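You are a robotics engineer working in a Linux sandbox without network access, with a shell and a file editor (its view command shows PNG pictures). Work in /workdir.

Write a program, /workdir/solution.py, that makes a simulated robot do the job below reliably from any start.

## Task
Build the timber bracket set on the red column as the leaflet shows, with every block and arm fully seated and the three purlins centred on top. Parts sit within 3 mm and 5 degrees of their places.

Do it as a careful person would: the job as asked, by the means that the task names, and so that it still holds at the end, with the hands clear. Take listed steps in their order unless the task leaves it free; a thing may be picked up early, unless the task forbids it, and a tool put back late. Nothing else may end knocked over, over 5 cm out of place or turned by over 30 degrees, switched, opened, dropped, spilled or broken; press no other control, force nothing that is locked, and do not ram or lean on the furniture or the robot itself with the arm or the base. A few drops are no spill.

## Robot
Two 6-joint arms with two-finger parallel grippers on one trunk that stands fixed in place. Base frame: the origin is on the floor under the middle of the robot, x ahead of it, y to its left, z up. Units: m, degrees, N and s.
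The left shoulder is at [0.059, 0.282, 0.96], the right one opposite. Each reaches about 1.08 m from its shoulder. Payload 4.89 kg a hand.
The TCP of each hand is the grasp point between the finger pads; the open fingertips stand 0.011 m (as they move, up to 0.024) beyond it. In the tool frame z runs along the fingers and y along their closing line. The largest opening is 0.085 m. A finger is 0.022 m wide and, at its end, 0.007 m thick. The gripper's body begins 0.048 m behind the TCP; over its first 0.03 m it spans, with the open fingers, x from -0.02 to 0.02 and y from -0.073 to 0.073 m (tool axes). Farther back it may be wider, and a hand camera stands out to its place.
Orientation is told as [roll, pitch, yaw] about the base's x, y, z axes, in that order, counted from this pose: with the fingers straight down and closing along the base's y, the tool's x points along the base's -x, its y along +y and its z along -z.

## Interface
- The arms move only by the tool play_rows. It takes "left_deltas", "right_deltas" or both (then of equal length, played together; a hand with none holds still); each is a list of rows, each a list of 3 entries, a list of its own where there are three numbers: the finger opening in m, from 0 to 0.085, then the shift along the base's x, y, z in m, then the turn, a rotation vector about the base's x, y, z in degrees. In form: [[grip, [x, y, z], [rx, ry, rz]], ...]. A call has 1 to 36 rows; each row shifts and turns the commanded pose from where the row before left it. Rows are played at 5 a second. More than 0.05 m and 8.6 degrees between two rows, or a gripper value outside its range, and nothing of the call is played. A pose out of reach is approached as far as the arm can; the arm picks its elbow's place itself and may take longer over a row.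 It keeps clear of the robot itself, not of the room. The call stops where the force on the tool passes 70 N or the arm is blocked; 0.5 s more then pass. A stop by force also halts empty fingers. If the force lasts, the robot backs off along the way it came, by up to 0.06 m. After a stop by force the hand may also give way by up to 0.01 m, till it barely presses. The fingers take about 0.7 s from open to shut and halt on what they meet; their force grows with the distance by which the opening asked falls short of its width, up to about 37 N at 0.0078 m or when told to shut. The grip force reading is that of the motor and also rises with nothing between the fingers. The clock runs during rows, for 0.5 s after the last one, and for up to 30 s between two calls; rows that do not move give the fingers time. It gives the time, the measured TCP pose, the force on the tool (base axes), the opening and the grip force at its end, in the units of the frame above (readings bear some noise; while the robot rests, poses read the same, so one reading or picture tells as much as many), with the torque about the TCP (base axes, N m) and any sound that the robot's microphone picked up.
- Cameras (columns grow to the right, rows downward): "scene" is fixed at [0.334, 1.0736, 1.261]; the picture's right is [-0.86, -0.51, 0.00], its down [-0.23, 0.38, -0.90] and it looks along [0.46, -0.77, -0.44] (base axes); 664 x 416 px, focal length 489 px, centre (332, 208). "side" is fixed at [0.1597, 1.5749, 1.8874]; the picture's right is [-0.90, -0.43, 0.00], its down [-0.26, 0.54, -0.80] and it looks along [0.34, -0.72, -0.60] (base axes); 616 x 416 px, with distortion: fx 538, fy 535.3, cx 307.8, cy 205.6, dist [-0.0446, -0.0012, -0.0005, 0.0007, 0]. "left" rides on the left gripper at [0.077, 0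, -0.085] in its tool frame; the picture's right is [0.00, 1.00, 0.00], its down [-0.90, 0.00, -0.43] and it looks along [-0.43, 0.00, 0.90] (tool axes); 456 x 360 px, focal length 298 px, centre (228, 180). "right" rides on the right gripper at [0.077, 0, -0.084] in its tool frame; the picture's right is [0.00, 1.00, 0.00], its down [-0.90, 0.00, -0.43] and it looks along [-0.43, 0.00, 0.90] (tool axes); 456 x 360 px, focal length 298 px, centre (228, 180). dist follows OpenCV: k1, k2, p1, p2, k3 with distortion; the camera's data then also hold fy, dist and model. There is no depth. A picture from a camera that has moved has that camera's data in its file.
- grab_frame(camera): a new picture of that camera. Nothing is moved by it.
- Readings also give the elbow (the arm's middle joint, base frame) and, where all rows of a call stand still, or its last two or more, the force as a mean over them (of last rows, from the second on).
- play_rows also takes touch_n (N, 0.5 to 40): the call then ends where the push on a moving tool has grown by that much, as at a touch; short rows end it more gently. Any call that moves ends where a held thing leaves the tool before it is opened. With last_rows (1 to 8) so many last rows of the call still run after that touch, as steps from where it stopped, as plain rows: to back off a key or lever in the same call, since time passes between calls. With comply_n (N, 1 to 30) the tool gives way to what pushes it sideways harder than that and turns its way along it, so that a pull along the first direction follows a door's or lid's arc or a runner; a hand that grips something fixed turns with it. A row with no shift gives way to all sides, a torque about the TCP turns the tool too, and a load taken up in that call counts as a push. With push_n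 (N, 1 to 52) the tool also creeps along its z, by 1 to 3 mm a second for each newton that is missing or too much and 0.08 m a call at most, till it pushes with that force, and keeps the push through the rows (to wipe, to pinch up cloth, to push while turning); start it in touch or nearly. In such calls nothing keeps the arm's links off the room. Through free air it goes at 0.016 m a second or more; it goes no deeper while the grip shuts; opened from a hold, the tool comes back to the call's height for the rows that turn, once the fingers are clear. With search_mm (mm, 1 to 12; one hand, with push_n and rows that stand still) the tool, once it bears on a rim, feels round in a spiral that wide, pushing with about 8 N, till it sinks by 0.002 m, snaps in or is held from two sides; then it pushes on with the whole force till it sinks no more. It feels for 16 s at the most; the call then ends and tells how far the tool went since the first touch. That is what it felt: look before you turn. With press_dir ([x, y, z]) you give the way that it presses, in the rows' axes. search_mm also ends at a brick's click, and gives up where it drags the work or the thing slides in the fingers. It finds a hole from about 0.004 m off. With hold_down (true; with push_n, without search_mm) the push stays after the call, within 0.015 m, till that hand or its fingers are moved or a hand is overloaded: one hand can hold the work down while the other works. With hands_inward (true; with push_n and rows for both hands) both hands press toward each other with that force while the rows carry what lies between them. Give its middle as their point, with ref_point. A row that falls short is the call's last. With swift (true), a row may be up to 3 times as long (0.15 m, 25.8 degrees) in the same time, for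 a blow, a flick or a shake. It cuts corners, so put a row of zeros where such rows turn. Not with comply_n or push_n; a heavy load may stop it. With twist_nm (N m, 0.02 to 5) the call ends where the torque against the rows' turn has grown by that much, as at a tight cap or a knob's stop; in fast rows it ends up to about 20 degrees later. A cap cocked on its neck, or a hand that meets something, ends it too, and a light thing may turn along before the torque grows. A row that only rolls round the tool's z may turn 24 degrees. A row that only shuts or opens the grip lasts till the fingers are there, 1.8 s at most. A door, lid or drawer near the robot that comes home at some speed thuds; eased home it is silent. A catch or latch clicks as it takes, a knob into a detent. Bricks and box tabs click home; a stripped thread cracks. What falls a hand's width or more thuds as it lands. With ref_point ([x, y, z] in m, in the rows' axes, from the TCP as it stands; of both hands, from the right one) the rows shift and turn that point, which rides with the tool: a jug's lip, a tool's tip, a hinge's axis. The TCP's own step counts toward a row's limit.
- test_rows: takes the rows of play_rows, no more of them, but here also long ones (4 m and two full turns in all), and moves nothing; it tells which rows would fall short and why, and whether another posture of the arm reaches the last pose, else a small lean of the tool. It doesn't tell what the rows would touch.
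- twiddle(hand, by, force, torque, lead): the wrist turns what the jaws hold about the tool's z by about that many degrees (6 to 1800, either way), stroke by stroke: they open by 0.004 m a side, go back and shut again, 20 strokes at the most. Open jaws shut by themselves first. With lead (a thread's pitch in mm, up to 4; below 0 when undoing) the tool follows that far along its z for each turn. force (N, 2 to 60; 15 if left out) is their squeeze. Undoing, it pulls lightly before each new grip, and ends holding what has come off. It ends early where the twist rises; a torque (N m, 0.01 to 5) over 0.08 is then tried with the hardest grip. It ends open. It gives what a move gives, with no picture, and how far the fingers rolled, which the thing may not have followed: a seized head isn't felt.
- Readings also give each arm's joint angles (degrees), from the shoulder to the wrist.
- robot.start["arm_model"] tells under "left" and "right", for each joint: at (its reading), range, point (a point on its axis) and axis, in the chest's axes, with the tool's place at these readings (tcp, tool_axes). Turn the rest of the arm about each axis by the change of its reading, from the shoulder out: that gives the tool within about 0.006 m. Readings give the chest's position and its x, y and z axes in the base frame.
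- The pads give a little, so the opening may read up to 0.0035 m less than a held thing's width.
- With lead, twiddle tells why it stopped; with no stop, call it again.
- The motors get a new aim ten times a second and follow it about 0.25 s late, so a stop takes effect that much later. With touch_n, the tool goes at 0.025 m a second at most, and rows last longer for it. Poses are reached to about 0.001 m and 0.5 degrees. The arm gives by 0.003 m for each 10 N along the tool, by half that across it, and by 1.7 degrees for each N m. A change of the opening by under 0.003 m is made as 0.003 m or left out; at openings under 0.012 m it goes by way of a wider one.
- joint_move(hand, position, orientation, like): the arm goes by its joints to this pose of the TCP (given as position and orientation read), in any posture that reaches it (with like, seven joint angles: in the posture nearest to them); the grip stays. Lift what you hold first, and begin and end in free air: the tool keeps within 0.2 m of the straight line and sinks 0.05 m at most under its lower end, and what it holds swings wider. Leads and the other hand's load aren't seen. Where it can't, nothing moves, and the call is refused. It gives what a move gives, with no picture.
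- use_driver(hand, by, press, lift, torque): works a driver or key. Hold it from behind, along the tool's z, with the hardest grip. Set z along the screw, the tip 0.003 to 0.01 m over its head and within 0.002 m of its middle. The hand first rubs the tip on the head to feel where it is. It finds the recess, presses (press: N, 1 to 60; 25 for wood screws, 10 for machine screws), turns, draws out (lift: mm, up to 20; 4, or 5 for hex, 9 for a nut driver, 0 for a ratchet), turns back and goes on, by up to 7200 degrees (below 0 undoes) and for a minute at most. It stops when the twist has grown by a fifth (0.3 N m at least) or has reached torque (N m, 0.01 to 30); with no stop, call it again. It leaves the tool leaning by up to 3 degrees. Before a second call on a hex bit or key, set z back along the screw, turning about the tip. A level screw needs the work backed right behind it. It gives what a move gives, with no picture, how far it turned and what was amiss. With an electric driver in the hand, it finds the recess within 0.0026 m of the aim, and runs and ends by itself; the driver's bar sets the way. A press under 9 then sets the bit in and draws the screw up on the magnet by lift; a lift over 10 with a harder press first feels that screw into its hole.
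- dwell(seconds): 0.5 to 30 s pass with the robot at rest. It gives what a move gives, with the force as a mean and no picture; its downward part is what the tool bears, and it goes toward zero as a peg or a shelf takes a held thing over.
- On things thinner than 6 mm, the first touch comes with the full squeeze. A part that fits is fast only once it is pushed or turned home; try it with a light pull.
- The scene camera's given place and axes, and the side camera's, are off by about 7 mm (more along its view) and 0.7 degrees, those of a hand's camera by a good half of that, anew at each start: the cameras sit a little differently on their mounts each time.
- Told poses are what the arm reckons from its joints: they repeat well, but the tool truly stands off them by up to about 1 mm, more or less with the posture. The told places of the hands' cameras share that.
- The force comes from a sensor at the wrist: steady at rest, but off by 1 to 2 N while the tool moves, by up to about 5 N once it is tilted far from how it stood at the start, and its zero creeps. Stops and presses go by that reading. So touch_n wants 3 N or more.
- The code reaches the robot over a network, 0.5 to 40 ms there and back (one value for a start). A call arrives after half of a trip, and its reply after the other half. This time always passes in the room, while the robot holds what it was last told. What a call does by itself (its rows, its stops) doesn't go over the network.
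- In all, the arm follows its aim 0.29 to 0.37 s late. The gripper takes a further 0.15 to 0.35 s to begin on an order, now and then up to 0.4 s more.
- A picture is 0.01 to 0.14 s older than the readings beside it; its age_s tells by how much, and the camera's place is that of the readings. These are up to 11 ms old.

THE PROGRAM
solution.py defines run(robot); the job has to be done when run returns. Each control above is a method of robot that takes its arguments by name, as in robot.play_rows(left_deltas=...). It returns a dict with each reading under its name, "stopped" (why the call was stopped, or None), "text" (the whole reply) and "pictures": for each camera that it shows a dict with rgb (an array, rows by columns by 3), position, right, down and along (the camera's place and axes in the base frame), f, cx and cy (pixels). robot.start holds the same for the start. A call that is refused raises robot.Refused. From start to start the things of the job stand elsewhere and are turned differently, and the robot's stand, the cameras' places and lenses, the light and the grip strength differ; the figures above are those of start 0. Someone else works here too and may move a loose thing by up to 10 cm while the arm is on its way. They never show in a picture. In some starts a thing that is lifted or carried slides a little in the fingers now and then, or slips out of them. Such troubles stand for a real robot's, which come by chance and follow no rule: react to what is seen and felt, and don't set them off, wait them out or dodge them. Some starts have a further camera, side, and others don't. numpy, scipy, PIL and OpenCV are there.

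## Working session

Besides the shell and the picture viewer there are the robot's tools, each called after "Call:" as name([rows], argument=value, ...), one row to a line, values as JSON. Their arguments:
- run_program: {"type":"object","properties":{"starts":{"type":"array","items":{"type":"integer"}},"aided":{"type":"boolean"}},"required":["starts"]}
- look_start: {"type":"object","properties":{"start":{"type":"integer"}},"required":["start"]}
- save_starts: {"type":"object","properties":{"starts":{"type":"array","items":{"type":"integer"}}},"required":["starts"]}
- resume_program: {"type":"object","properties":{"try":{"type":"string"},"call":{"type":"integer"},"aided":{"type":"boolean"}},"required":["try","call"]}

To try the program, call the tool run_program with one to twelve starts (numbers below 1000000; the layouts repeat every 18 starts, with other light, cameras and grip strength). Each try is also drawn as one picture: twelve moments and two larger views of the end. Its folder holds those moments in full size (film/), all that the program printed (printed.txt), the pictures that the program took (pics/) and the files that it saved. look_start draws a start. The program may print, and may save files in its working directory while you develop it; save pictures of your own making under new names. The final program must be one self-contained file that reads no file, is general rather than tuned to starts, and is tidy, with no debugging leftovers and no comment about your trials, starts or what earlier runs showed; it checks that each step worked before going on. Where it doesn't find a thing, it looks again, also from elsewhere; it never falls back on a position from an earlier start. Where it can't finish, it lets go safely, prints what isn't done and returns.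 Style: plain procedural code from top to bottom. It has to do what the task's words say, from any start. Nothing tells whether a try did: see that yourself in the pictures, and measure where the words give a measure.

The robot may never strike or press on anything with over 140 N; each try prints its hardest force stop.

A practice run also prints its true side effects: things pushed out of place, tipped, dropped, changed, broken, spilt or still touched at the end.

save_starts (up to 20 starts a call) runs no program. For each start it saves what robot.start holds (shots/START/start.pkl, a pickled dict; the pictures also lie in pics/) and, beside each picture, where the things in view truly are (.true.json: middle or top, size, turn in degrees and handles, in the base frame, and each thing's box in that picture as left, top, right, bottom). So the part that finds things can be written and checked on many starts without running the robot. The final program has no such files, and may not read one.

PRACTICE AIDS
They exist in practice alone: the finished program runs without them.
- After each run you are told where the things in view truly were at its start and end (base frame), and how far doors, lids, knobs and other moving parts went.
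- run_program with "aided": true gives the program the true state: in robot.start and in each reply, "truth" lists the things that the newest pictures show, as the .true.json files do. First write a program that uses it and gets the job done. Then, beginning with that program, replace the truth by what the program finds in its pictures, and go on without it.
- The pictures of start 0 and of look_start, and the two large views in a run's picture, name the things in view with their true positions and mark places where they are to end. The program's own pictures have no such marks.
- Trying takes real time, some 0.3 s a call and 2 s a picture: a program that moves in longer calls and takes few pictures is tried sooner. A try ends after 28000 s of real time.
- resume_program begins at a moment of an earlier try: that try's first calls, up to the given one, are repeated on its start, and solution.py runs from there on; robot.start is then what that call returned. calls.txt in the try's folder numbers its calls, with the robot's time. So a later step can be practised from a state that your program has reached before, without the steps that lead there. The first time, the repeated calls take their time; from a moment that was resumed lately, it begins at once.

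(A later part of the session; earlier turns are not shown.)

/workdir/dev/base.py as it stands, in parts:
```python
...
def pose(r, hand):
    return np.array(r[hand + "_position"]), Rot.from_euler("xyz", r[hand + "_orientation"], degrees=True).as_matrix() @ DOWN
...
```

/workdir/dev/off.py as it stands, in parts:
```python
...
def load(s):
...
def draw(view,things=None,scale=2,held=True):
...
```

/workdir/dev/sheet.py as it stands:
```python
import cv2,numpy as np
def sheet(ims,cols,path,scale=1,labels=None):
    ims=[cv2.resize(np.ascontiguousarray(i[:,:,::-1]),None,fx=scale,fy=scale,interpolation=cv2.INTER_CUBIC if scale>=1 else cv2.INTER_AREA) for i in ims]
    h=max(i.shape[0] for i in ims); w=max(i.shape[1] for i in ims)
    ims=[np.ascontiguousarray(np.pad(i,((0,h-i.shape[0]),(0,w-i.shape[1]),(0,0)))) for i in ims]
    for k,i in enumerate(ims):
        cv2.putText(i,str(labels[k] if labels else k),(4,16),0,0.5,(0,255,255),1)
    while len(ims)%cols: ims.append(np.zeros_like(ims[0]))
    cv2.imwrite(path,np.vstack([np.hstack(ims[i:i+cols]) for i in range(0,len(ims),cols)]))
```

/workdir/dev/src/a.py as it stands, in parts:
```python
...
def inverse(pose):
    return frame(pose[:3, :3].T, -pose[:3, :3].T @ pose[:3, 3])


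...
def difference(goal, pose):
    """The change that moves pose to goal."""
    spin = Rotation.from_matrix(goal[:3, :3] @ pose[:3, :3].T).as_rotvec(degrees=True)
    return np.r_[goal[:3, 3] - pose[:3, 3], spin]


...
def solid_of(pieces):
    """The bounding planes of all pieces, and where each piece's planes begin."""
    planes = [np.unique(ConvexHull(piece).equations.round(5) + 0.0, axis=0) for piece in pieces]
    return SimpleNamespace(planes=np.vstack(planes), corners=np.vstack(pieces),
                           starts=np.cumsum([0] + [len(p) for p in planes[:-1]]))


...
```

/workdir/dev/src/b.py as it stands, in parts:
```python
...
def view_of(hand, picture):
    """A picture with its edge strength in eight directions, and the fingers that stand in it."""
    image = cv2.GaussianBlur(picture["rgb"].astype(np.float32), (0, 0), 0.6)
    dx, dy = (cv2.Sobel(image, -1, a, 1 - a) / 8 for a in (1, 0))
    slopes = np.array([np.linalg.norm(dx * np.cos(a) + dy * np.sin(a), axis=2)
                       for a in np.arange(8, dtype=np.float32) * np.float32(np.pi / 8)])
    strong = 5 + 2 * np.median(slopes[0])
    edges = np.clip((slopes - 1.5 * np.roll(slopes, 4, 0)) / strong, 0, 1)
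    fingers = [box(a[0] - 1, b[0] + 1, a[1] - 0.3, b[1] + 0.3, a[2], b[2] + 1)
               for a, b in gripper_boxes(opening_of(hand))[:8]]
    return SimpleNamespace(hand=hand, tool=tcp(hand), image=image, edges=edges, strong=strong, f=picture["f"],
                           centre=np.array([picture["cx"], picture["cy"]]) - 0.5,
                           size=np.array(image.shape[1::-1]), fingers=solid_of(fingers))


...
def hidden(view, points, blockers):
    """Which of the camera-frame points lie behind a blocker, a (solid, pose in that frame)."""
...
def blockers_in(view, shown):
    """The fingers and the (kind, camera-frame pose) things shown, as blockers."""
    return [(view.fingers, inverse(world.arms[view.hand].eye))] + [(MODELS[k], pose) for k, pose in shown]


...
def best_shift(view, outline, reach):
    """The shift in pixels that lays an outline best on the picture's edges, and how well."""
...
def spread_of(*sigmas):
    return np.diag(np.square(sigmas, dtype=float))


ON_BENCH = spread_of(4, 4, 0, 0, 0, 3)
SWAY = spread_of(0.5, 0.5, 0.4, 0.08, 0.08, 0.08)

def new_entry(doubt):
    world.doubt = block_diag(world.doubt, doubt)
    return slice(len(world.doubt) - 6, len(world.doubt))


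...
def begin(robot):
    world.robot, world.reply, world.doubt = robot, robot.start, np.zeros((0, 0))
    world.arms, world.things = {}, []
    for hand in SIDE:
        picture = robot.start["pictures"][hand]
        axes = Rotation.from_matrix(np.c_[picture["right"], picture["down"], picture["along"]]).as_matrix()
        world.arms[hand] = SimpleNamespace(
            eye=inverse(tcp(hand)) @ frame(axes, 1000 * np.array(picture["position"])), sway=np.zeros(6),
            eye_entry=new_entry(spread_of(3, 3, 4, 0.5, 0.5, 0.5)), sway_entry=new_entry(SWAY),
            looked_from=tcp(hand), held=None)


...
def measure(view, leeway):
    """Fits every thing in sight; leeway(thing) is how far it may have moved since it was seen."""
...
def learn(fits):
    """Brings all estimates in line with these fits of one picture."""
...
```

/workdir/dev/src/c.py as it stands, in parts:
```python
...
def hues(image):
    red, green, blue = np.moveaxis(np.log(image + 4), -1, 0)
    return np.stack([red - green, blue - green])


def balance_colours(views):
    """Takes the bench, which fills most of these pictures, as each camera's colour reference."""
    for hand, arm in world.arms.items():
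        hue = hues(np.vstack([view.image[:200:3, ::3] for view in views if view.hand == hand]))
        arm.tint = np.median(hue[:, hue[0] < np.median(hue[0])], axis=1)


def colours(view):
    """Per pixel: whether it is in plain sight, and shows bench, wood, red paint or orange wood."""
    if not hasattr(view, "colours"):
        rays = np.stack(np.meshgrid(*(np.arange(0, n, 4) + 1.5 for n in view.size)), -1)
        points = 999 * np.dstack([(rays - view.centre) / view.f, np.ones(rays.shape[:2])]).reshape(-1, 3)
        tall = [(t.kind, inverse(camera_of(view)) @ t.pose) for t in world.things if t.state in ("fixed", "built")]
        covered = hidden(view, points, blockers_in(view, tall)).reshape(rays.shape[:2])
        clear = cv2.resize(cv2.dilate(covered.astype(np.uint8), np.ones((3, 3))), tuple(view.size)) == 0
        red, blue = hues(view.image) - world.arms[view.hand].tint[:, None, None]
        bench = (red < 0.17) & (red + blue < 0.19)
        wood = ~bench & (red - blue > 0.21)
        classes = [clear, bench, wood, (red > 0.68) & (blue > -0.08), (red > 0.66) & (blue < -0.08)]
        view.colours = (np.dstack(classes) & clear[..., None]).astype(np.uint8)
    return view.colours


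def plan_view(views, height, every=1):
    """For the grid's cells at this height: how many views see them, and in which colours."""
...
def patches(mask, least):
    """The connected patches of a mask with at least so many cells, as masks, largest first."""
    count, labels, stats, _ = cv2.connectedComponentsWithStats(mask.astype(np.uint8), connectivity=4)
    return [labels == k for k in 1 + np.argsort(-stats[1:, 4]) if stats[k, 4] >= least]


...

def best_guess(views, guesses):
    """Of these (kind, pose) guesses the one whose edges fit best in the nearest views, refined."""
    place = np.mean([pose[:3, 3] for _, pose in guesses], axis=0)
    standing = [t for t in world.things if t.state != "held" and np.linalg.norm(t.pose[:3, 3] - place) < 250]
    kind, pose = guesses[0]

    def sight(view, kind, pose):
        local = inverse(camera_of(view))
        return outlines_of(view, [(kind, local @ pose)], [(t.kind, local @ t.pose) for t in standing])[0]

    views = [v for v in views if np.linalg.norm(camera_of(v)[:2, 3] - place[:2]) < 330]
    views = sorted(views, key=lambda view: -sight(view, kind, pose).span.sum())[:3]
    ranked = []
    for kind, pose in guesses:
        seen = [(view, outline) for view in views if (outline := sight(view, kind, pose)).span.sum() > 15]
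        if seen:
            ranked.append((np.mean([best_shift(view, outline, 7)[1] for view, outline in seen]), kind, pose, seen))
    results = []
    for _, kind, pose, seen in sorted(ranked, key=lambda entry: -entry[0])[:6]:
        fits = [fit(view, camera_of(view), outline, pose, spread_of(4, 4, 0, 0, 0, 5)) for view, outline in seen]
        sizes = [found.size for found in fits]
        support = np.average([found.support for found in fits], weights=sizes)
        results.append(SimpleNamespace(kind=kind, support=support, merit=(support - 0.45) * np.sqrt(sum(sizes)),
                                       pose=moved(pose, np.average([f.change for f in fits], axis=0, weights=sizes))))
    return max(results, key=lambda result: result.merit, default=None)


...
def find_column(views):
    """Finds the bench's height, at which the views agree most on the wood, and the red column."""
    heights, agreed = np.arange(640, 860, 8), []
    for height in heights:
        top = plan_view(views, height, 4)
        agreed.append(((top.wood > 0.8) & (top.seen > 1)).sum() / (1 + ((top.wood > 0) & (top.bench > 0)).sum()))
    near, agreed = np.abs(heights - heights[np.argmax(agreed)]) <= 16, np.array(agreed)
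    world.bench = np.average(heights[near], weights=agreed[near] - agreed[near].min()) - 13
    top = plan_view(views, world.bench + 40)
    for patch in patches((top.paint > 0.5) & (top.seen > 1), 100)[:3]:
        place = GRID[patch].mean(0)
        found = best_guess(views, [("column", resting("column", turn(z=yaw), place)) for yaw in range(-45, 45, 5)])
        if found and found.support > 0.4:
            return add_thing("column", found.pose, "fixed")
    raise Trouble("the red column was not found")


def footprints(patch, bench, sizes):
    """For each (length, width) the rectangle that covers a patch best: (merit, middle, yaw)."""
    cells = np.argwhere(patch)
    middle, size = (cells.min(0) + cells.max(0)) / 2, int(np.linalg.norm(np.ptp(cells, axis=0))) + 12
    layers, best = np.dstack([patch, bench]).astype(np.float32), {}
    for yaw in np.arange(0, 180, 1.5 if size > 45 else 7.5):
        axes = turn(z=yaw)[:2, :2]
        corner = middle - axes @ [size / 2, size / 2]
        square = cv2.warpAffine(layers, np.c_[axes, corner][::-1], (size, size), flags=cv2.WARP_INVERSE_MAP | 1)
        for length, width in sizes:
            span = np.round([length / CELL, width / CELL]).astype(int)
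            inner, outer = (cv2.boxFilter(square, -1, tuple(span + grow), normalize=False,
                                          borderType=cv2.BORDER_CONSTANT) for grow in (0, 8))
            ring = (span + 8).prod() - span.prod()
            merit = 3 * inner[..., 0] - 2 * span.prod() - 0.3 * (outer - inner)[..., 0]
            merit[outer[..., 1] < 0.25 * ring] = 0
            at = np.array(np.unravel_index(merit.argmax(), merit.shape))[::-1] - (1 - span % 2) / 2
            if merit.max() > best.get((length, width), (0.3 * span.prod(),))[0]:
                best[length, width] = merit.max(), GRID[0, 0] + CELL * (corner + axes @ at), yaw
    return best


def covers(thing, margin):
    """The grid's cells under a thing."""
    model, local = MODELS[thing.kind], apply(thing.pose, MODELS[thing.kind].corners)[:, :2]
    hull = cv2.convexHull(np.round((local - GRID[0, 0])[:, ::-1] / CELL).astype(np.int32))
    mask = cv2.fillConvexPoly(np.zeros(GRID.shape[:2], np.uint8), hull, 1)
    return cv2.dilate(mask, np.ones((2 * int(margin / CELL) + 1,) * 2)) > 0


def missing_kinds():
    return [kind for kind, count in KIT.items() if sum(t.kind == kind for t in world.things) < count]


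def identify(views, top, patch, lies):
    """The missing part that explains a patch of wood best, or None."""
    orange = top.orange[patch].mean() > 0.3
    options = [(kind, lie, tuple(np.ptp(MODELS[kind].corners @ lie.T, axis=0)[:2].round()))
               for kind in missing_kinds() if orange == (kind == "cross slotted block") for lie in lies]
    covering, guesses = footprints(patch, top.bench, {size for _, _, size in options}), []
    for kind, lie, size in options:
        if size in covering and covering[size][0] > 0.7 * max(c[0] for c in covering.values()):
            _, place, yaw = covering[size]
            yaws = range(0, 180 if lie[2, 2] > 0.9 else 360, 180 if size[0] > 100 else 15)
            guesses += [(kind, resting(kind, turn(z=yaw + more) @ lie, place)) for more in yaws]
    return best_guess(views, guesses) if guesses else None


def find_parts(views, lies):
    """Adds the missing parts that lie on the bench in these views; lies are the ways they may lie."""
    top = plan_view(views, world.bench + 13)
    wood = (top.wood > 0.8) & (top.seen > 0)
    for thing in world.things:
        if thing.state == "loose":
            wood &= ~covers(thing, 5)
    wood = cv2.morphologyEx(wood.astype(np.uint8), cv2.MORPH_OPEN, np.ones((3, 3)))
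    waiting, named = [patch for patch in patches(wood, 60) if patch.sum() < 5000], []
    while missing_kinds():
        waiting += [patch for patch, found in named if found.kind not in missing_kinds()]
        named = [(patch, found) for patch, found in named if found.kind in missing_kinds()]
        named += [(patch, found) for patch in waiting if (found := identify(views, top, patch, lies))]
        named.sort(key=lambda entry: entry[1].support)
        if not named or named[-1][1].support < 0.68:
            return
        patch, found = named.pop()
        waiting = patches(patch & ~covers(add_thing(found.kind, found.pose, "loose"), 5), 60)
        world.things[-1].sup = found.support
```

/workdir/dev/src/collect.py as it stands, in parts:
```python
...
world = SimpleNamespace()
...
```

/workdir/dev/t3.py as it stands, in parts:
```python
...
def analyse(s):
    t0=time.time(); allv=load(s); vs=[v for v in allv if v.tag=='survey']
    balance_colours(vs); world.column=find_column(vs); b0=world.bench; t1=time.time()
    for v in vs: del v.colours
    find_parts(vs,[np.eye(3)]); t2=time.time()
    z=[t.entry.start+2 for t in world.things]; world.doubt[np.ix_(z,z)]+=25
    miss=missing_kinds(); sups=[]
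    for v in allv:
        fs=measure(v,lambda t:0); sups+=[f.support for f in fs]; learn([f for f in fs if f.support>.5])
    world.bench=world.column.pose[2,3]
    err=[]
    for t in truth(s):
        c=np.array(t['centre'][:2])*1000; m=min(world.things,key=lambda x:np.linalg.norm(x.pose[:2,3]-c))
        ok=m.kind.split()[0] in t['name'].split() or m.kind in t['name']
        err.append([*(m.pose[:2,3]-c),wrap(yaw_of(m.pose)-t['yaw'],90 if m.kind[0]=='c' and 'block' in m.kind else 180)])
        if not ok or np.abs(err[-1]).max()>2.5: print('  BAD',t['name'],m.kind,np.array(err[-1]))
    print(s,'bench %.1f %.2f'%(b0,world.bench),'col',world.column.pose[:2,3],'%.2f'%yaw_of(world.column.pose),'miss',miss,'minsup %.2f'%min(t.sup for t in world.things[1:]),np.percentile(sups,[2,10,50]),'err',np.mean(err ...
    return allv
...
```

View /workdir/dev/a.png

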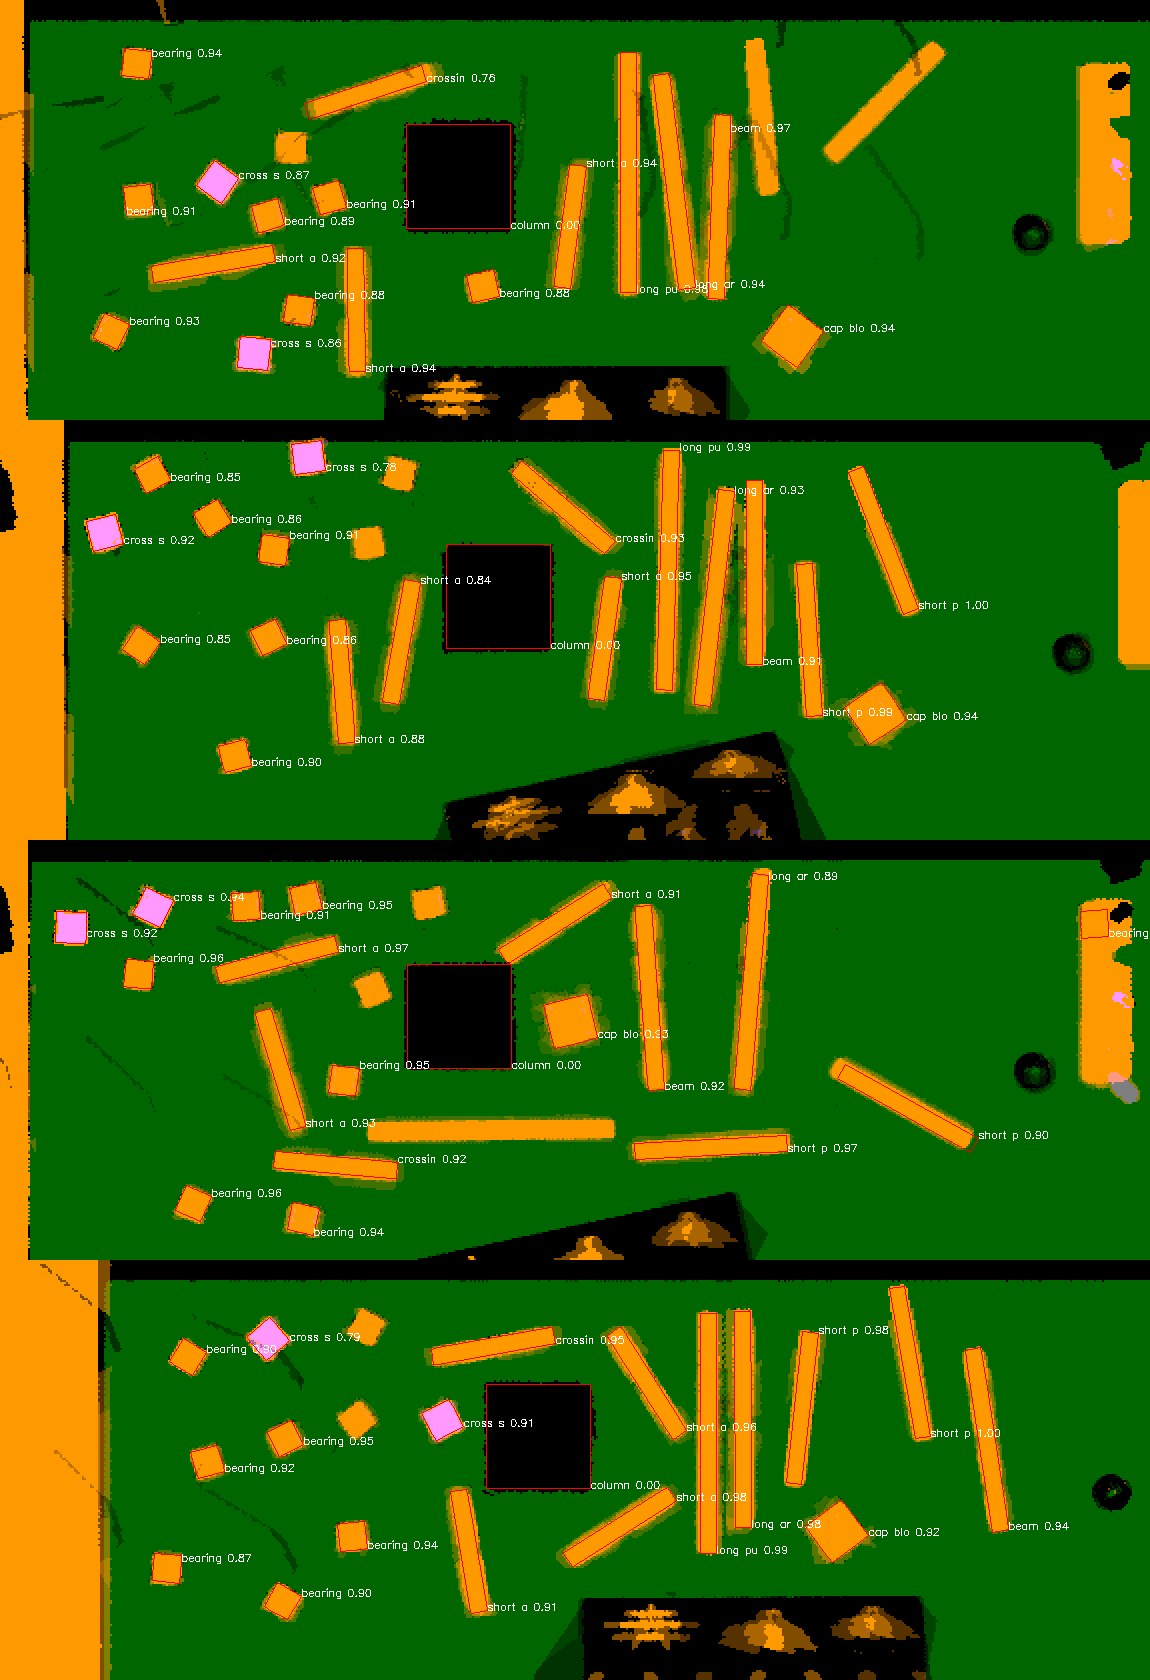

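```bash
cd /workdir/dev && cat > t4.py <<'E'
from off import *
allv=load(2); a=[allv[i].rgb for i in (1,2,11,12)]
allv=load(6); a+=[allv[i].rgb for i in (0,1)]
allv=load(3); a+=[allv[i].rgb for i in (11,12)]
allv=load(10); a+=[allv[i].rgb for i in (11,)]
sheet(a,3,'a.png',1.2,['']*9)
E
python3 t4.py
```

```text
(no output)
```

View /workdir/dev/a.png

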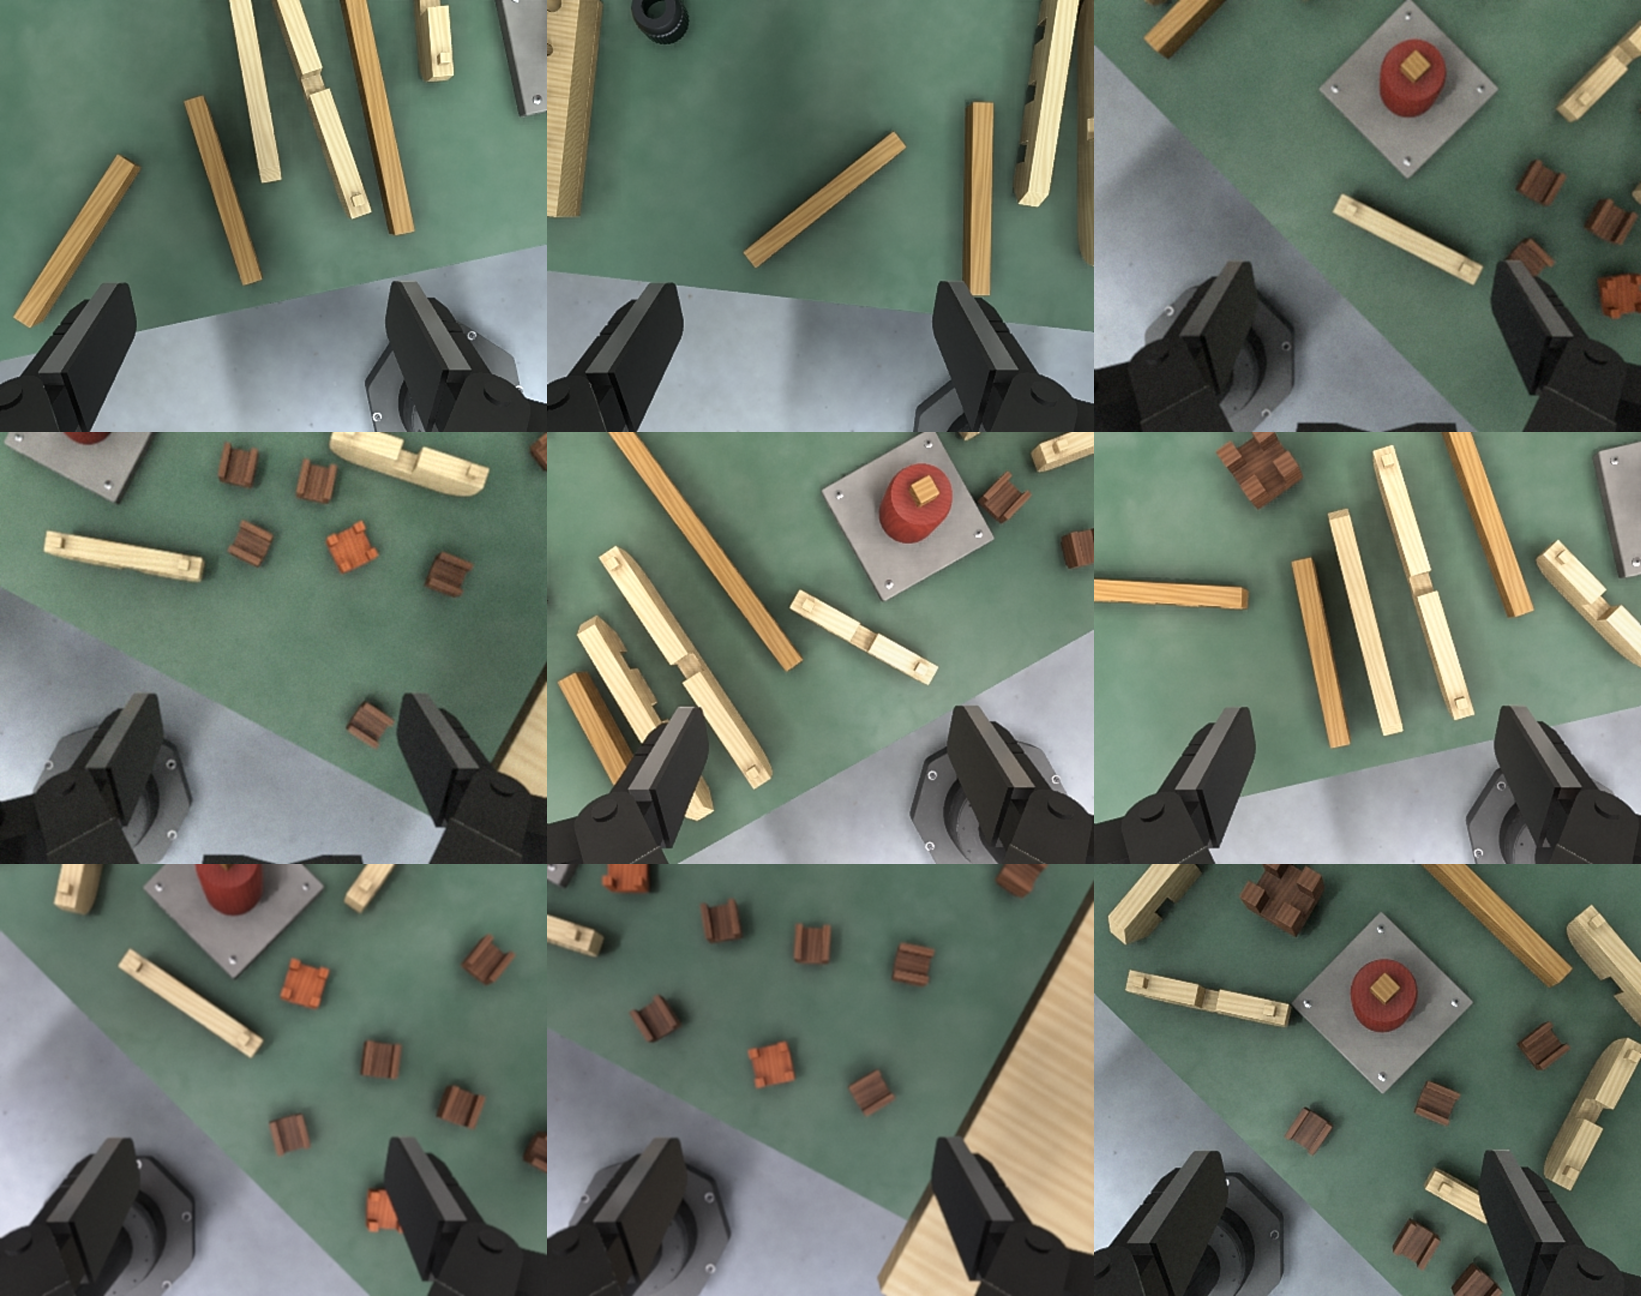

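```bash
cd /workdir/dev && python3 - <<'E'
s=open('src/c.py').read()
old=s[s.index('        covered = hidden(view, points, blockers_in(view, tall))'):s.index('        red, blue = hues(view.image) - world')]
new='''        blockers = blockers_in(view, tall)
        covered = [cv2.dilate(hidden(view, points, some).reshape(rays.shape[:2]).astype(np.uint8), np.ones((n, n)))
                   for some, n in ((blockers[:1], 9), (blockers[1:], 3))]
        clear = cv2.resize(sum(covered), tuple(view.size)) == 0
'''
open('src/c.py','w').write(s.replace(old,new))
E
python3 t3.py "range(0,16,2)" > o1.txt & cd /workdir/dev; python3 t3.py "range(1,16,2)" > o2.txt; wait; cat o1.txt o2.txt
```

```text
0 bench 736.9 739.46 col [819.94 159.46] 0.01 miss [] minsup 0.88 [0.79 0.88 0.96] err [-0.28 -0.43 -0.2 ] [0.3  0.36 0.22] t 1.4 4.2 3.3
  BAD bearing block bearing block [-0.89 -6.4   0.09]
2 bench 734.7 734.75 col [770.29  60.04] 0.07 miss [] minsup 0.86 [0.45 0.63 0.93] err [ 0.14 -0.46 -0.07] [0.58 1.63 0.64] t 1.5 4.1 2.1
4 bench 738.1 739.60 col [819.87 109.39] 0.08 miss [] minsup 0.91 [0.76 0.86 0.97] err [-0.16 -0.28 -0.08] [0.31 0.4  0.4 ] t 1.4 4.3 2.2
  BAD short bracket arm column [  85.98 -102.13  -31.11]
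  BAD long bracket arm short arm [-57.72  -4.24   0.05]
  BAD beaked cross beam short purlin [-19.98  50.47  -2.35]
  BAD bearing block bearing block [  4.2  -10.95  -2.07]
6 bench 737.4 739.78 col [769.98  59.87] -0.11 miss ['long arm', 'beam'] minsup 0.75 [0.58 0.78 0.95] err [ 0.92 -4.04 -2.21] [26.37 28.35  7.5 ] t 1.2 3.9 2.8
8 bench 739.3 739.57 col [769.73  10.26] -0.04 miss [] minsup 0.79 [0.74 0.82 0.93] err [ 0.04  0.15 -0.08] [0.36 0.29 0.3 ] t 1.2 3.9 1.9
  BAD bearing block column [140.4   38.55 -11.03]
  BAD bearing block column [ 33.4  109.55  67.97]
10 bench 738.8 739.83 col [769.4   60.55] -0.03 miss ['bearing block', 'long purlin'] minsup 0.87 [0.69 0.87 0.96] err [10.54  9.37  3.47] [34.51 27.49 16.87] t 1.2 3.6 3.3
12 bench 737.4 739.96 col [769.24  59.7 ] -0.03 miss [] minsup 0.88 [0.8  0.87 0.96] err [-0.69 -0.32  0.06] [0.37 0.29 0.34] t 1.4 4.3 1.2
  BAD bearing block bearing block [ 1.24 -5.92  0.87]
14 bench 740.5 739.74 col [819.75  10.03] -0.04 miss [] minsup 0.83 [0.61 0.81 0.93] err [-0.16 -0.21 -0.06] [0.5  1.49 0.39] t 1.5 4.7 2.0
  BAD crossing bracket arm short arm [-0.21  0.09  0.2 ]
  BAD short bracket arm crossing arm [ 0.1   0.73 -0.39]
1 bench 741.2 739.31 col [819.89  10.38] -0.00 miss [] minsup 0.79 [0.76 0.84 0.96] err [-0.11  0.42  0.01] [0.21 0.26 0.24] t 1.4 4.5 1.5
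  BAD bearing block cross slotted block [  14.45 -122.44  -19.1 ]
  BAD bearing block bearing block [ 22.81 -88.94 -12.38]
3 bench 742.5 739.92 col [769.86 159.73] 0.00 miss ['bearing block'] minsup 0.79 [0.73 0.83 0.94] err [  2.14 -12.95  -1.97] [ 6.41 35.55  5.35] t 1.5 4.0 4.0
5 bench 741.8 739.26 col [821.13 110.57] 0.01 miss [] minsup 0.88 [0.45 0.74 0.96] err [ 1.01  0.64 -0.03] [0.45 0.6  0.43] t 1.4 3.7 2.5
  BAD bearing block bearing block [   8.87 -118.88  -16.97]
  BAD bearing block cross slotted block [ -20.96 -115.18   23.31]
7 bench 743.8 740.26 col [769.68 109.52] 0.03 miss ['bearing block'] minsup 0.78 [0.79 0.86 0.95] err [ -0.83 -15.2    0.5 ] [ 5.64 38.5   7.2 ] t 1.3 3.5 1.8
  BAD crossing bracket arm short arm [-0.65 -0.46 -0.35]
  BAD short bracket arm crossing arm [-0.01 -0.23  0.17]
9 bench 746.7 740.42 col [769.87  59.64] -0.11 miss [] minsup 0.84 [0.61 0.88 0.97] err [-0.08 -0.49 -0.02] [0.34 0.34 0.28] t 1.2 4.0 2.8
  BAD bearing block bearing block [ 62.94 -28.81 -34.1 ]
11 bench 737.2 739.31 col [769.81   9.48] -0.12 miss ['bearing block'] minsup 0.85 [0.78 0.83 0.94] err [ 3.77 -2.11 -2.31] [15.29  6.9   8.21] t 1.6 4.0 3.9
13 bench 743.5 740.15 col [819.67 109.29] -0.03 miss [] minsup 0.84 [0.8  0.87 0.95] err [-0.47 -0.46 -0.11] [0.35 0.36 0.26] t 1.4 4.9 2.3
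15 bench 742.9 739.42 col [769.6 -39.7] 0.03 miss [] minsup 0.78 [0.75 0.84 0.94] err [-0.1   0.45  0.02] [0.22 0.36 0.42] t 1.2 5.5 1.0
```

```bash
cd /workdir/dev && cat > t6.py <<'E'
from off import *
import off
s=int(sys.argv[1]); 
allv=load(s); vs=[v for v in allv if v.tag=='survey']
balance_colours(vs); world.column=find_column(vs)
for v in vs: del v.colours
find_parts(vs,[np.eye(3)])
top = plan_view(vs, world.bench + 13)
wood = (top.wood > 0.8) & (top.seen > 0)
for thing in world.things:
    if thing.state == "loose": wood &= ~covers(thing, 5)
wood = cv2.morphologyEx(wood.astype(np.uint8), cv2.MORPH_OPEN, np.ones((3, 3)))
print(s,missing_kinds())
for p in patches(wood,60):
    c=GRID[p].mean(0)
    if c[0]<1050 and -450<c[1]<850:
        f=identify(vs,top,p,[np.eye(3)])
        print(c,p.sum(),top.seen[p].mean().round(1),top.orange[p].mean().round(2),f and (f.kind,round(f.support,2),f.pose[:2,3]),footprints(p,top.bench,{(34,34),(300,20),(154,20),(230,20)}))
E
for s in 3 7 10 11 6; do python3 t6.py $s; done
```

```text
3 ['bearing block']
[749.93 -64.32] 151 3.5 0.0 None {}
[633.72 -51.88] 144 3.0 0.0 None {}
[1024.53  452.81] 96 2.2 0.0 None {}
7 ['bearing block']
[1017.32  273.32] 180 2.0 0.0 None {}
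[614.9  -14.71] 128 3.0 0.0 None {}
[699.96 -55.76] 128 3.3 0.0 None {}
10 ['bearing block', 'long purlin']
[910.97  97.58] 696 3.9 0.0 None {}
[735.34 -46.32] 148 4.0 0.0 None {}
[628.05  22.98] 145 3.0 0.02 None {}
11 ['bearing block']
[750.67 819.19] 1928 3.0 0.03 ('bearing block', np.float64(0.64), array([842.67, 806.23])) {(154, 20): (np.float64(407.7999954223633), array([781.25, 801.25]), np.float64(0.0)), (230, 20): (np.float64(588.3999938964844), array([743.75, 801.25]), np.float64(0.0)), (34, 34): (np.float64(157.5999984741211), array([841.25, 808.75]), np.float64(0.0))}
[ 763.42 -101.32] 150 4.5 0.0 None {}
6 ['long arm', 'beam']
[707.15 389.91] 562 2.6 0.0 None {}
[828.98 329.66] 439 5.7 0.0 None {(34, 34): (np.float64(73.42831993103027), array([840.48, 330.81]), np.float64(78.0))}
[712.78 176.57] 281 4.6 0.0 None {}
```

```bash
cd /workdir/dev && python3 - <<'E'
s=open('src/c.py').read()
s=s.replace('''def footprints(patch, bench, sizes):''','''def footprints(patch, top, sizes):''')
s=s.replace('''    layers, best = np.dstack([patch, bench]).astype(np.float32), {}''','''    wood = top.wood * cv2.dilate(patch.astype(np.uint8), np.ones((5, 5)))
    layers, best = np.dstack([wood, top.bench]).astype(np.float32), {}''')
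s=s.replace("footprints(patch, top.bench, {","footprints(patch, top, {")
s=s.replace('merit=(support - 0.45) * np.sqrt(sum(sizes))','merit=(support - 0.6) * sum(sizes)')
s+='''

def adjust(views):
    """Fits the cameras' mounts and all things to these views, twice over so that first errors do not stick."""
    for _ in range(2):
        world.doubt = block_diag(*[MOUNT, SWAY] * 2, *[ON_BENCH] * len(world.things))
        heights = [thing.entry.start + 2 for thing in world.things]
        world.doubt[np.ix_(heights, heights)] += 4 ** 2
        for view in views:
            learn([found for found in measure(view, lambda thing: 0) if found.support > 0.55])
    world.bench = world.column.pose[2, 3]
    for view in views:
        view.colours = None
'''
s=s.replace('if not hasattr(view, "colours"):','if view.colours is None:')
open('src/c.py','w').write(s)
s=open('src/b.py').read()
s=s.replace('eye_entry=new_entry(spread_of(3, 3, 4, 0.5, 0.5, 0.5))','eye_entry=new_entry(MOUNT)')
s=s.replace('SWAY = spread_of','MOUNT = spread_of(3, 3, 4, 0.5, 0.5, 0.5)\nSWAY = spread_of')
s=s.replace('fingers=solid_of(fingers))','fingers=solid_of(fingers), colours=None)')
open('src/b.py','w').write(s)
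s=open('t3.py').read()
old=s[s.index('    for v in vs: del v.colours'):s.index('    err=[]')]
new='''    adjust(vs); b1=world.bench
    find_parts(vs,[np.eye(3)]); t2=time.time()
    miss=missing_kinds(); sups=[]
    adjust(allv)
    for v in allv: sups+=[f.support for f in measure(v,lambda t:0)]
    mg=[]
    for t in [t for t in world.things if t.kind in('short arm','crossing arm')]:
        world.things.remove(t)
        a,b=[best_guess(allv,[(k,t.pose)]) for k in ('short arm','crossing arm')]
        world.things.append(t); mg.append(t.kind[0]+'%.0f'%(a.merit-b.merit))
    print(mg,'%.1f'%b1,end=' ')
'''
s=s.replace(old,new).replace('world.things[1:]','world.things if t.state=="loose"')
open('t3.py','w').write(s)
E
python3 t3.py "range(0,16,2)" > o1.txt & cd /workdir/dev; python3 t3.py "range(1,16,2)" > o2.txt; wait; cat o1.txt o2.txt
```

```text
['s29', 'c-35', 's49', 's42'] 735.7 0 bench 736.9 739.75 col [819.78 159.6 ] 0.02 miss [] minsup 0.89 [0.8  0.88 0.96] err [-0.41 -0.29 -0.19] [0.27 0.37 0.24] t 1.3 3.9 5.8
['s44', 'c-63', 's28', 's43'] 734.1   BAD bearing block bearing block [-1.36 -7.02 -0.02]
2 bench 734.7 738.84 col [769.64  59.69] -0.02 miss [] minsup 0.85 [0.63 0.84 0.95] err [-0.24 -0.82 -0.05] [0.41 1.63 0.41] t 1.1 5.1 6.7
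['s28', 's45', 's18', 'c-33'] 736.5 4 bench 738.1 739.60 col [819.93 109.5 ] 0.08 miss [] minsup 0.90 [0.83 0.89 0.97] err [-0.1  -0.15 -0.07] [0.32 0.38 0.37] t 1.2 4.7 6.6
['c-65', 's47', 's26', 's7'] 736.6   BAD short bracket arm column [  85.67 -102.03  -31.01]
  BAD bearing block bearing block [  3.51 -11.25  -2.4 ]
6 bench 737.4 740.31 col [769.67  59.97] -0.01 miss [] minsup 0.69 [0.61 0.82 0.96] err [ 5.37 -7.02 -2.1 ] [20.75 24.68  7.49] t 1.2 5.1 5.3
['s32', 'c-44', 's48', 's33'] 736.9 8 bench 739.3 739.93 col [769.56  10.2 ] -0.05 miss [] minsup 0.78 [0.74 0.83 0.93] err [-0.13  0.09 -0.09] [0.35 0.29 0.32] t 1.2 5.4 4.7
['s56', 's40', 's50', 'c-38'] 737.5 10 bench 738.8 739.73 col [769.68  60.56] -0.03 miss [] minsup 0.90 [0.75 0.9  0.97] err [-0.23  0.18 -0.07] [0.45 0.56 0.35] t 1.2 5.1 4.7
['s36', 's33', 'c-88', 's31'] 736.9 12 bench 737.4 739.75 col [769.53  59.75] -0.02 miss [] minsup 0.88 [0.8  0.9  0.97] err [-0.39 -0.27  0.06] [0.37 0.28 0.35] t 1.3 4.8 7.6
['c-41', 's19', 's26', 's49'] 738.6 14 bench 740.5 739.66 col [819.84  10.05] -0.05 miss [] minsup 0.84 [0.74 0.81 0.94] err [-0.22  0.19 -0.07] [0.4  0.25 0.34] t 1.2 3.9 8.9
['s9', 's32', 's16', 'c-52'] 739.1 1 bench 741.2 739.48 col [819.88  10.29] 0.01 miss [] minsup 0.87 [0.78 0.89 0.97] err [-0.13  0.34 -0.  ] [0.22 0.27 0.26] t 1.3 4.0 4.3
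['s50', 'c-34', 's79', 's20'] 740.3 3 bench 742.5 739.87 col [769.84 159.65] 0.02 miss [] minsup 0.85 [0.75 0.83 0.94] err [-0.21  0.25 -0.  ] [0.35 0.32 0.36] t 1.3 4.4 5.4
['s18', 's14', 'c-43', 's44'] 740.7 5 bench 741.8 739.57 col [820.01 109.72] -0.02 miss [] minsup 0.89 [0.81 0.89 0.97] err [ 0.02 -0.05  0.09] [0.31 0.37 0.26] t 1.5 3.9 7.1
['c-49', 's49', 's33', 's30'] 741.4 7 bench 743.8 739.65 col [769.88 109.75] 0.05 miss [] minsup 0.85 [0.81 0.87 0.95] err [ 0.05 -0.44  0.07] [0.35 0.4  0.37] t 1.4 3.6 4.8
['s32', 'c-41', 's56', 's18'] 743.9   BAD cross slotted block cross slotted block [-3.23 -8.22 -1.63]
9 bench 746.7 741.00 col [769.63  59.37] -0.06 miss [] minsup 0.92 [0.65 0.89 0.97] err [-0.51 -1.12 -0.1 ] [0.79 1.87 0.49] t 1.6 4.9 5.9
['s50', 's37', 's19', 'c-40'] 735.6 11 bench 737.2 739.74 col [769.54   9.5 ] -0.12 miss [] minsup 0.85 [0.77 0.84 0.94] err [-0.36 -0.45 -0.2 ] [0.5  0.3  0.29] t 1.9 4.6 6.1
['s33', 's47', 's17', 'c-64'] 741.9 13 bench 743.5 739.92 col [819.77 109.45] -0.02 miss [] minsup 0.88 [0.82 0.88 0.96] err [-0.34 -0.31 -0.11] [0.34 0.37 0.26] t 1.3 4.0 9.5
['c-51', 's38', 's26', 's75'] 741.6 15 bench 742.9 738.83 col [769.86 -39.59] 0.07 miss [] minsup 0.83 [0.75 0.84 0.94] err [0.26 0.6  0.02] [0.33 0.33 0.45] t 1.3 5.8 8.0
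```

```bash
cd /workdir/dev && python3 - <<'E'
s=open('src/c.py').read()
s=s.replace("wood = ~bench & (red - blue > 0.21)","wood = ~bench & ((red - blue > 0.21) | (view.image[..., 0] > 235))")
s=s.replace("def best_guess(views, guesses):","def best_guess(views, guesses, leeway=2):")
s=s.replace("best_shift(view, outline, 7)[1]","best_shift(view, outline, 2 * leeway)[1]")
s=s.replace("spread_of(4, 4, 0, 0, 0, 5)) for","spread_of(leeway, leeway, 0, 0, 0, 5)) for")
s=s.replace("for yaw in range(-45, 45, 5)])","for yaw in range(-45, 45, 5)], 4)")
s=s.replace("named[-1][1].support < 0.68","named[-1][1].support < 0.7")
open('src/c.py','w').write(s)
s=open('src/b.py').read()
s=s.replace("ON_BENCH = spread_of(4, 4, 0, 0, 0, 3)","ON_BENCH = spread_of(2, 2, 0, 0, 0, 3)")
open('src/b.py','w').write(s)
E
python3 t3.py "range(0,16,2)" > o1.txt & cd /workdir/dev; python3 t3.py "range(1,16,2)" > o2.txt; wait; cat o1.txt o2.txt
```

```text
['s28', 'c-35', 's48', 's42'] 735.9 0 bench 737.2 739.67 col [819.93 159.52] 0.01 miss [] minsup 0.80 [0.8  0.88 0.96] err [-0.3  -0.33 -0.19] [0.27 0.36 0.23] t 1.2 5.0 7.2
['s44', 's29', 'c-63', 's43'] 734.1 2 bench 734.7 738.08 col [769.95  59.86] -0.02 miss [] minsup 0.85 [0.79 0.86 0.95] err [ 0.17 -0.21 -0.03] [0.34 0.32 0.45] t 1.4 5.2 5.5
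['s42', 's18', 'c-34', 's27'] 736.5 4 bench 738.0 739.17 col [820.02 109.55] 0.07 miss [] minsup 0.90 [0.83 0.89 0.97] err [-0.   -0.14 -0.04] [0.33 0.41 0.4 ] t 1.3 4.6 6.1
['c-64', 's31', 's46', 's25'] 736.7 6 bench 737.6 740.21 col [769.84  59.91] -0.01 miss [] minsup 0.88 [0.81 0.88 0.96] err [-0.09  0.08  0.03] [0.27 0.27 0.21] t 1.6 5.0 5.0
['s32', 'c-43', 's50', 's32'] 736.9 8 bench 739.4 739.93 col [769.56  10.17] -0.06 miss [] minsup 0.80 [0.72 0.83 0.93] err [-0.14  0.05 -0.1 ] [0.34 0.3  0.31] t 1.3 5.5 4.9
['s57', 's50', 'c-37', 's40'] 737.5 10 bench 738.6 739.65 col [769.76  60.62] -0.03 miss [] minsup 0.74 [0.75 0.9  0.97] err [-0.13  0.24 -0.06] [0.44 0.56 0.35] t 1.2 5.3 5.9
['s35', 's33', 'c-87', 's30'] 736.8 12 bench 737.3 739.72 col [769.57  59.79] -0.02 miss [] minsup 0.88 [0.8  0.89 0.97] err [-0.34 -0.23  0.07] [0.37 0.28 0.36] t 1.5 4.7 5.0
['c-40', 's19', 's26', 's51'] 738.6   BAD bearing block bearing block [ 1.3  -6.03  0.38]
14 bench 740.5 739.68 col [819.83  10.01] -0.05 miss [] minsup 0.84 [0.62 0.81 0.93] err [-0.08 -0.25 -0.09] [0.5  1.51 0.32] t 1.2 4.9 4.0
['s9', 's33', 's16', 'c-52'] 739.1 1 bench 741.2 739.09 col [820.35  10.56] 0.08 miss [] minsup 0.87 [0.79 0.89 0.97] err [0.35 0.65 0.02] [0.31 0.3  0.26] t 1.2 3.8 7.3
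['s50', 'c-34', 's78', 's20'] 740.5 3 bench 742.6 739.75 col [769.94 159.68] 0.02 miss [] minsup 0.85 [0.74 0.83 0.94] err [-0.12  0.27 -0.  ] [0.34 0.32 0.36] t 1.3 3.7 4.0
['s18', 'c-7', 's45', 's13'] 740.7   BAD short bracket arm short arm [3.08 1.08 0.3 ]
  BAD crossing bracket arm crossing arm [2.7  1.87 0.14]
  BAD cross slotted block cross slotted block [3.82 1.68 0.56]
  BAD cross slotted block cross slotted block [3.37 1.81 0.16]
  BAD bearing block bearing block [ 3.48  2.53 -0.26]
  BAD bearing block bearing block [3.53 1.18 0.59]
  BAD short bracket arm short arm [3.43 2.05 0.34]
  BAD short bracket arm short arm [3.18 2.38 0.58]
  BAD bearing block bearing block [ 3.11  1.73 -0.68]
  BAD bearing block bearing block [3.62 1.34 0.39]
  BAD bearing block bearing block [ 3.54  2.17 -0.3 ]
  BAD bearing block bearing block [ 3.53  2.33 -0.03]
  BAD bearing block bearing block [2.56 1.53 0.59]
5 bench 741.8 745.13 col [822.42 111.33] 0.61 miss [] minsup 0.86 [0.33 0.46 0.94] err [2.91 1.86 0.2 ] [0.91 0.41 0.37] t 1.4 3.8 4.4
['c-49', 's48', 's33', 's29'] 741.4 7 bench 743.7 739.75 col [769.81 109.67] 0.05 miss [] minsup 0.86 [0.8  0.87 0.95] err [-0.02 -0.52  0.06] [0.34 0.4  0.37] t 1.4 4.5 5.5
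['s32', 'c-42', 's56', 's19'] 743.9 9 bench 746.5 740.79 col [769.88  59.26] -0.05 miss [] minsup 0.92 [0.78 0.9  0.97] err [-0.02 -0.85 -0.01] [0.4  0.42 0.31] t 1.1 5.5 5.8
['s51', 's38', 'c-40', 's19'] 735.7 11 bench 737.4 739.66 col [769.65   9.43] -0.12 miss [] minsup 0.75 [0.75 0.84 0.94] err [-0.25 -0.52 -0.2 ] [0.49 0.31 0.29] t 1.2 5.7 5.0
['s32', 's46', 's17', 'c-63'] 741.9 13 bench 743.4 739.87 col [819.82 109.37] -0.02 miss [] minsup 0.87 [0.82 0.88 0.95] err [-0.3  -0.38 -0.11] [0.34 0.37 0.25] t 1.3 4.7 5.8
['c-53', 's37', 's74', 's25'] 741.6 15 bench 742.8 738.99 col [769.75 -39.7 ] 0.06 miss [] minsup 0.82 [0.75 0.84 0.94] err [0.13 0.47 0.01] [0.28 0.33 0.44] t 1.2 6.6 5.2
```

```bash
cd /workdir/dev && cat > t7.py <<'E'
from off import *
s=int(sys.argv[1]); 
allv=load(s); vs=[v for v in allv if v.tag=='survey']
e0={h:a.eye for h,a in world.arms.items()}
balance_colours(vs); world.column=find_column(vs); adjust(vs)
find_parts(vs,[np.eye(3)])
world.doubt = block_diag(*[MOUNT, SWAY] * 2, *[ON_BENCH] * len(world.things))
heights = [thing.entry.start + 2 for thing in world.things]
world.doubt[np.ix_(heights, heights)] += 4 ** 2
ims=[]
for v in allv:
    if v.tag=='calib': ims.append(draw(v))
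    fs=measure(v,lambda t:0); learn([f for f in fs if f.support>.55])
    print(v.hand,v.tag,np.array([f.support for f in fs]),difference(inverse(e0[v.hand])@world.arms[v.hand].eye,np.eye(4)),'%.1f'%world.column.pose[2,3])
sheet(ims,3,'a.png',.6,['']*9)
E
python3 t7.py 5
```

```text
left survey [0.94 0.97 0.98 0.99 1.   0.96 0.99 0.95] [-0.69  2.17 -1.86  0.17  0.24 -0.51] 740.9
left survey [0.94 0.99 0.95 0.97 1.   1.   0.95 0.86] [ 0.44  2.42 -1.64  0.17  0.1  -0.53] 740.9
left survey [0.95 0.97 1.   0.97 0.94] [ 0.88  2.72 -1.42  0.21  0.07 -0.58] 741.0
left survey [0.99 1.   0.95] [ 1.13  3.13 -1.45  0.26  0.06 -0.63] 741.0
left survey [0.91] [ 1.14  3.1  -1.52  0.25  0.06 -0.6 ] 741.0
left survey [0.87 0.97 1.   0.91 0.97] [ 1.16  3.2  -1.66  0.25  0.03 -0.61] 741.1
left survey [0.97 0.99 1.   0.91 0.82 0.85] [ 1.21  3.44 -1.58  0.28  0.01 -0.62] 741.2
left survey [0.9  0.99 0.96 0.97 0.98 1.   0.5  0.71 0.99] [ 1.34  3.43 -1.59  0.29  0.03 -0.58] 741.2
left calib [0.79 0.46 0.53 0.5  0.47] [ 1.32  3.4  -1.87  0.3   0.03 -0.57] 741.4
left calib [0.38 0.5  0.47 0.49 0.48 0.56 0.45] [ 1.18  3.42 -2.52  0.3   0.04 -0.57] 742.1
left calib [0.88 0.58 0.52 0.42 0.93 0.85] [ 1.51  3.28 -3.78  0.25 -0.05 -0.62] 743.5
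right survey [0.9  0.98 0.95 0.99 0.97 0.97 0.99 0.98 0.9 ] [ 0.13  2.12  1.14 -0.24 -0.17 -0.58] 743.2
right survey [0.79 1.   0.99 0.95 0.98 0.93 0.97 0.99 0.97 0.93 0.92 0.85] [ 0.16  1.73  0.68 -0.31 -0.22 -0.58] 743.1
right survey [0.9  0.97 0.92 0.99 0.89 0.91] [ 0.06  1.54  0.38 -0.35 -0.27 -0.56] 743.1
right survey [0.99 0.97 0.94 0.96 0.97 0.89 0.97 0.85] [ 0.13  1.52  0.24 -0.35 -0.31 -0.56] 743.0
right survey [0.98 0.98 0.99 0.97 0.93 0.99 0.94 0.97 0.94 0.9  0.94 0.88 0.8  0.85] [ 0.03  1.62  0.17 -0.32 -0.26 -0.59] 743.0
right survey [0.86 0.99 0.99 0.97 0.98 0.97 0.82 0.92 0.9  0.95] [-0.28  1.84  0.32 -0.29 -0.22 -0.57] 743.0
right calib [0.41 0.66 0.55 0.8  0.79 0.67 0.78 0.33] [ 0.34  2.02  0.17 -0.26 -0.39 -0.66] 743.1
right calib [0.39 0.44 0.73 0.46 0.62 0.4  0.66 0.25 0.55 0.3  0.36 0.3  0.42] [ 0.13  1.86 -0.26 -0.34 -0.35 -0.68] 743.4
right calib [0.58 0.48 0.75 0.32 0.64 0.54 0.61 0.54] [ 0.41  1.96  0.45 -0.33 -0.38 -0.7 ] 742.9
```

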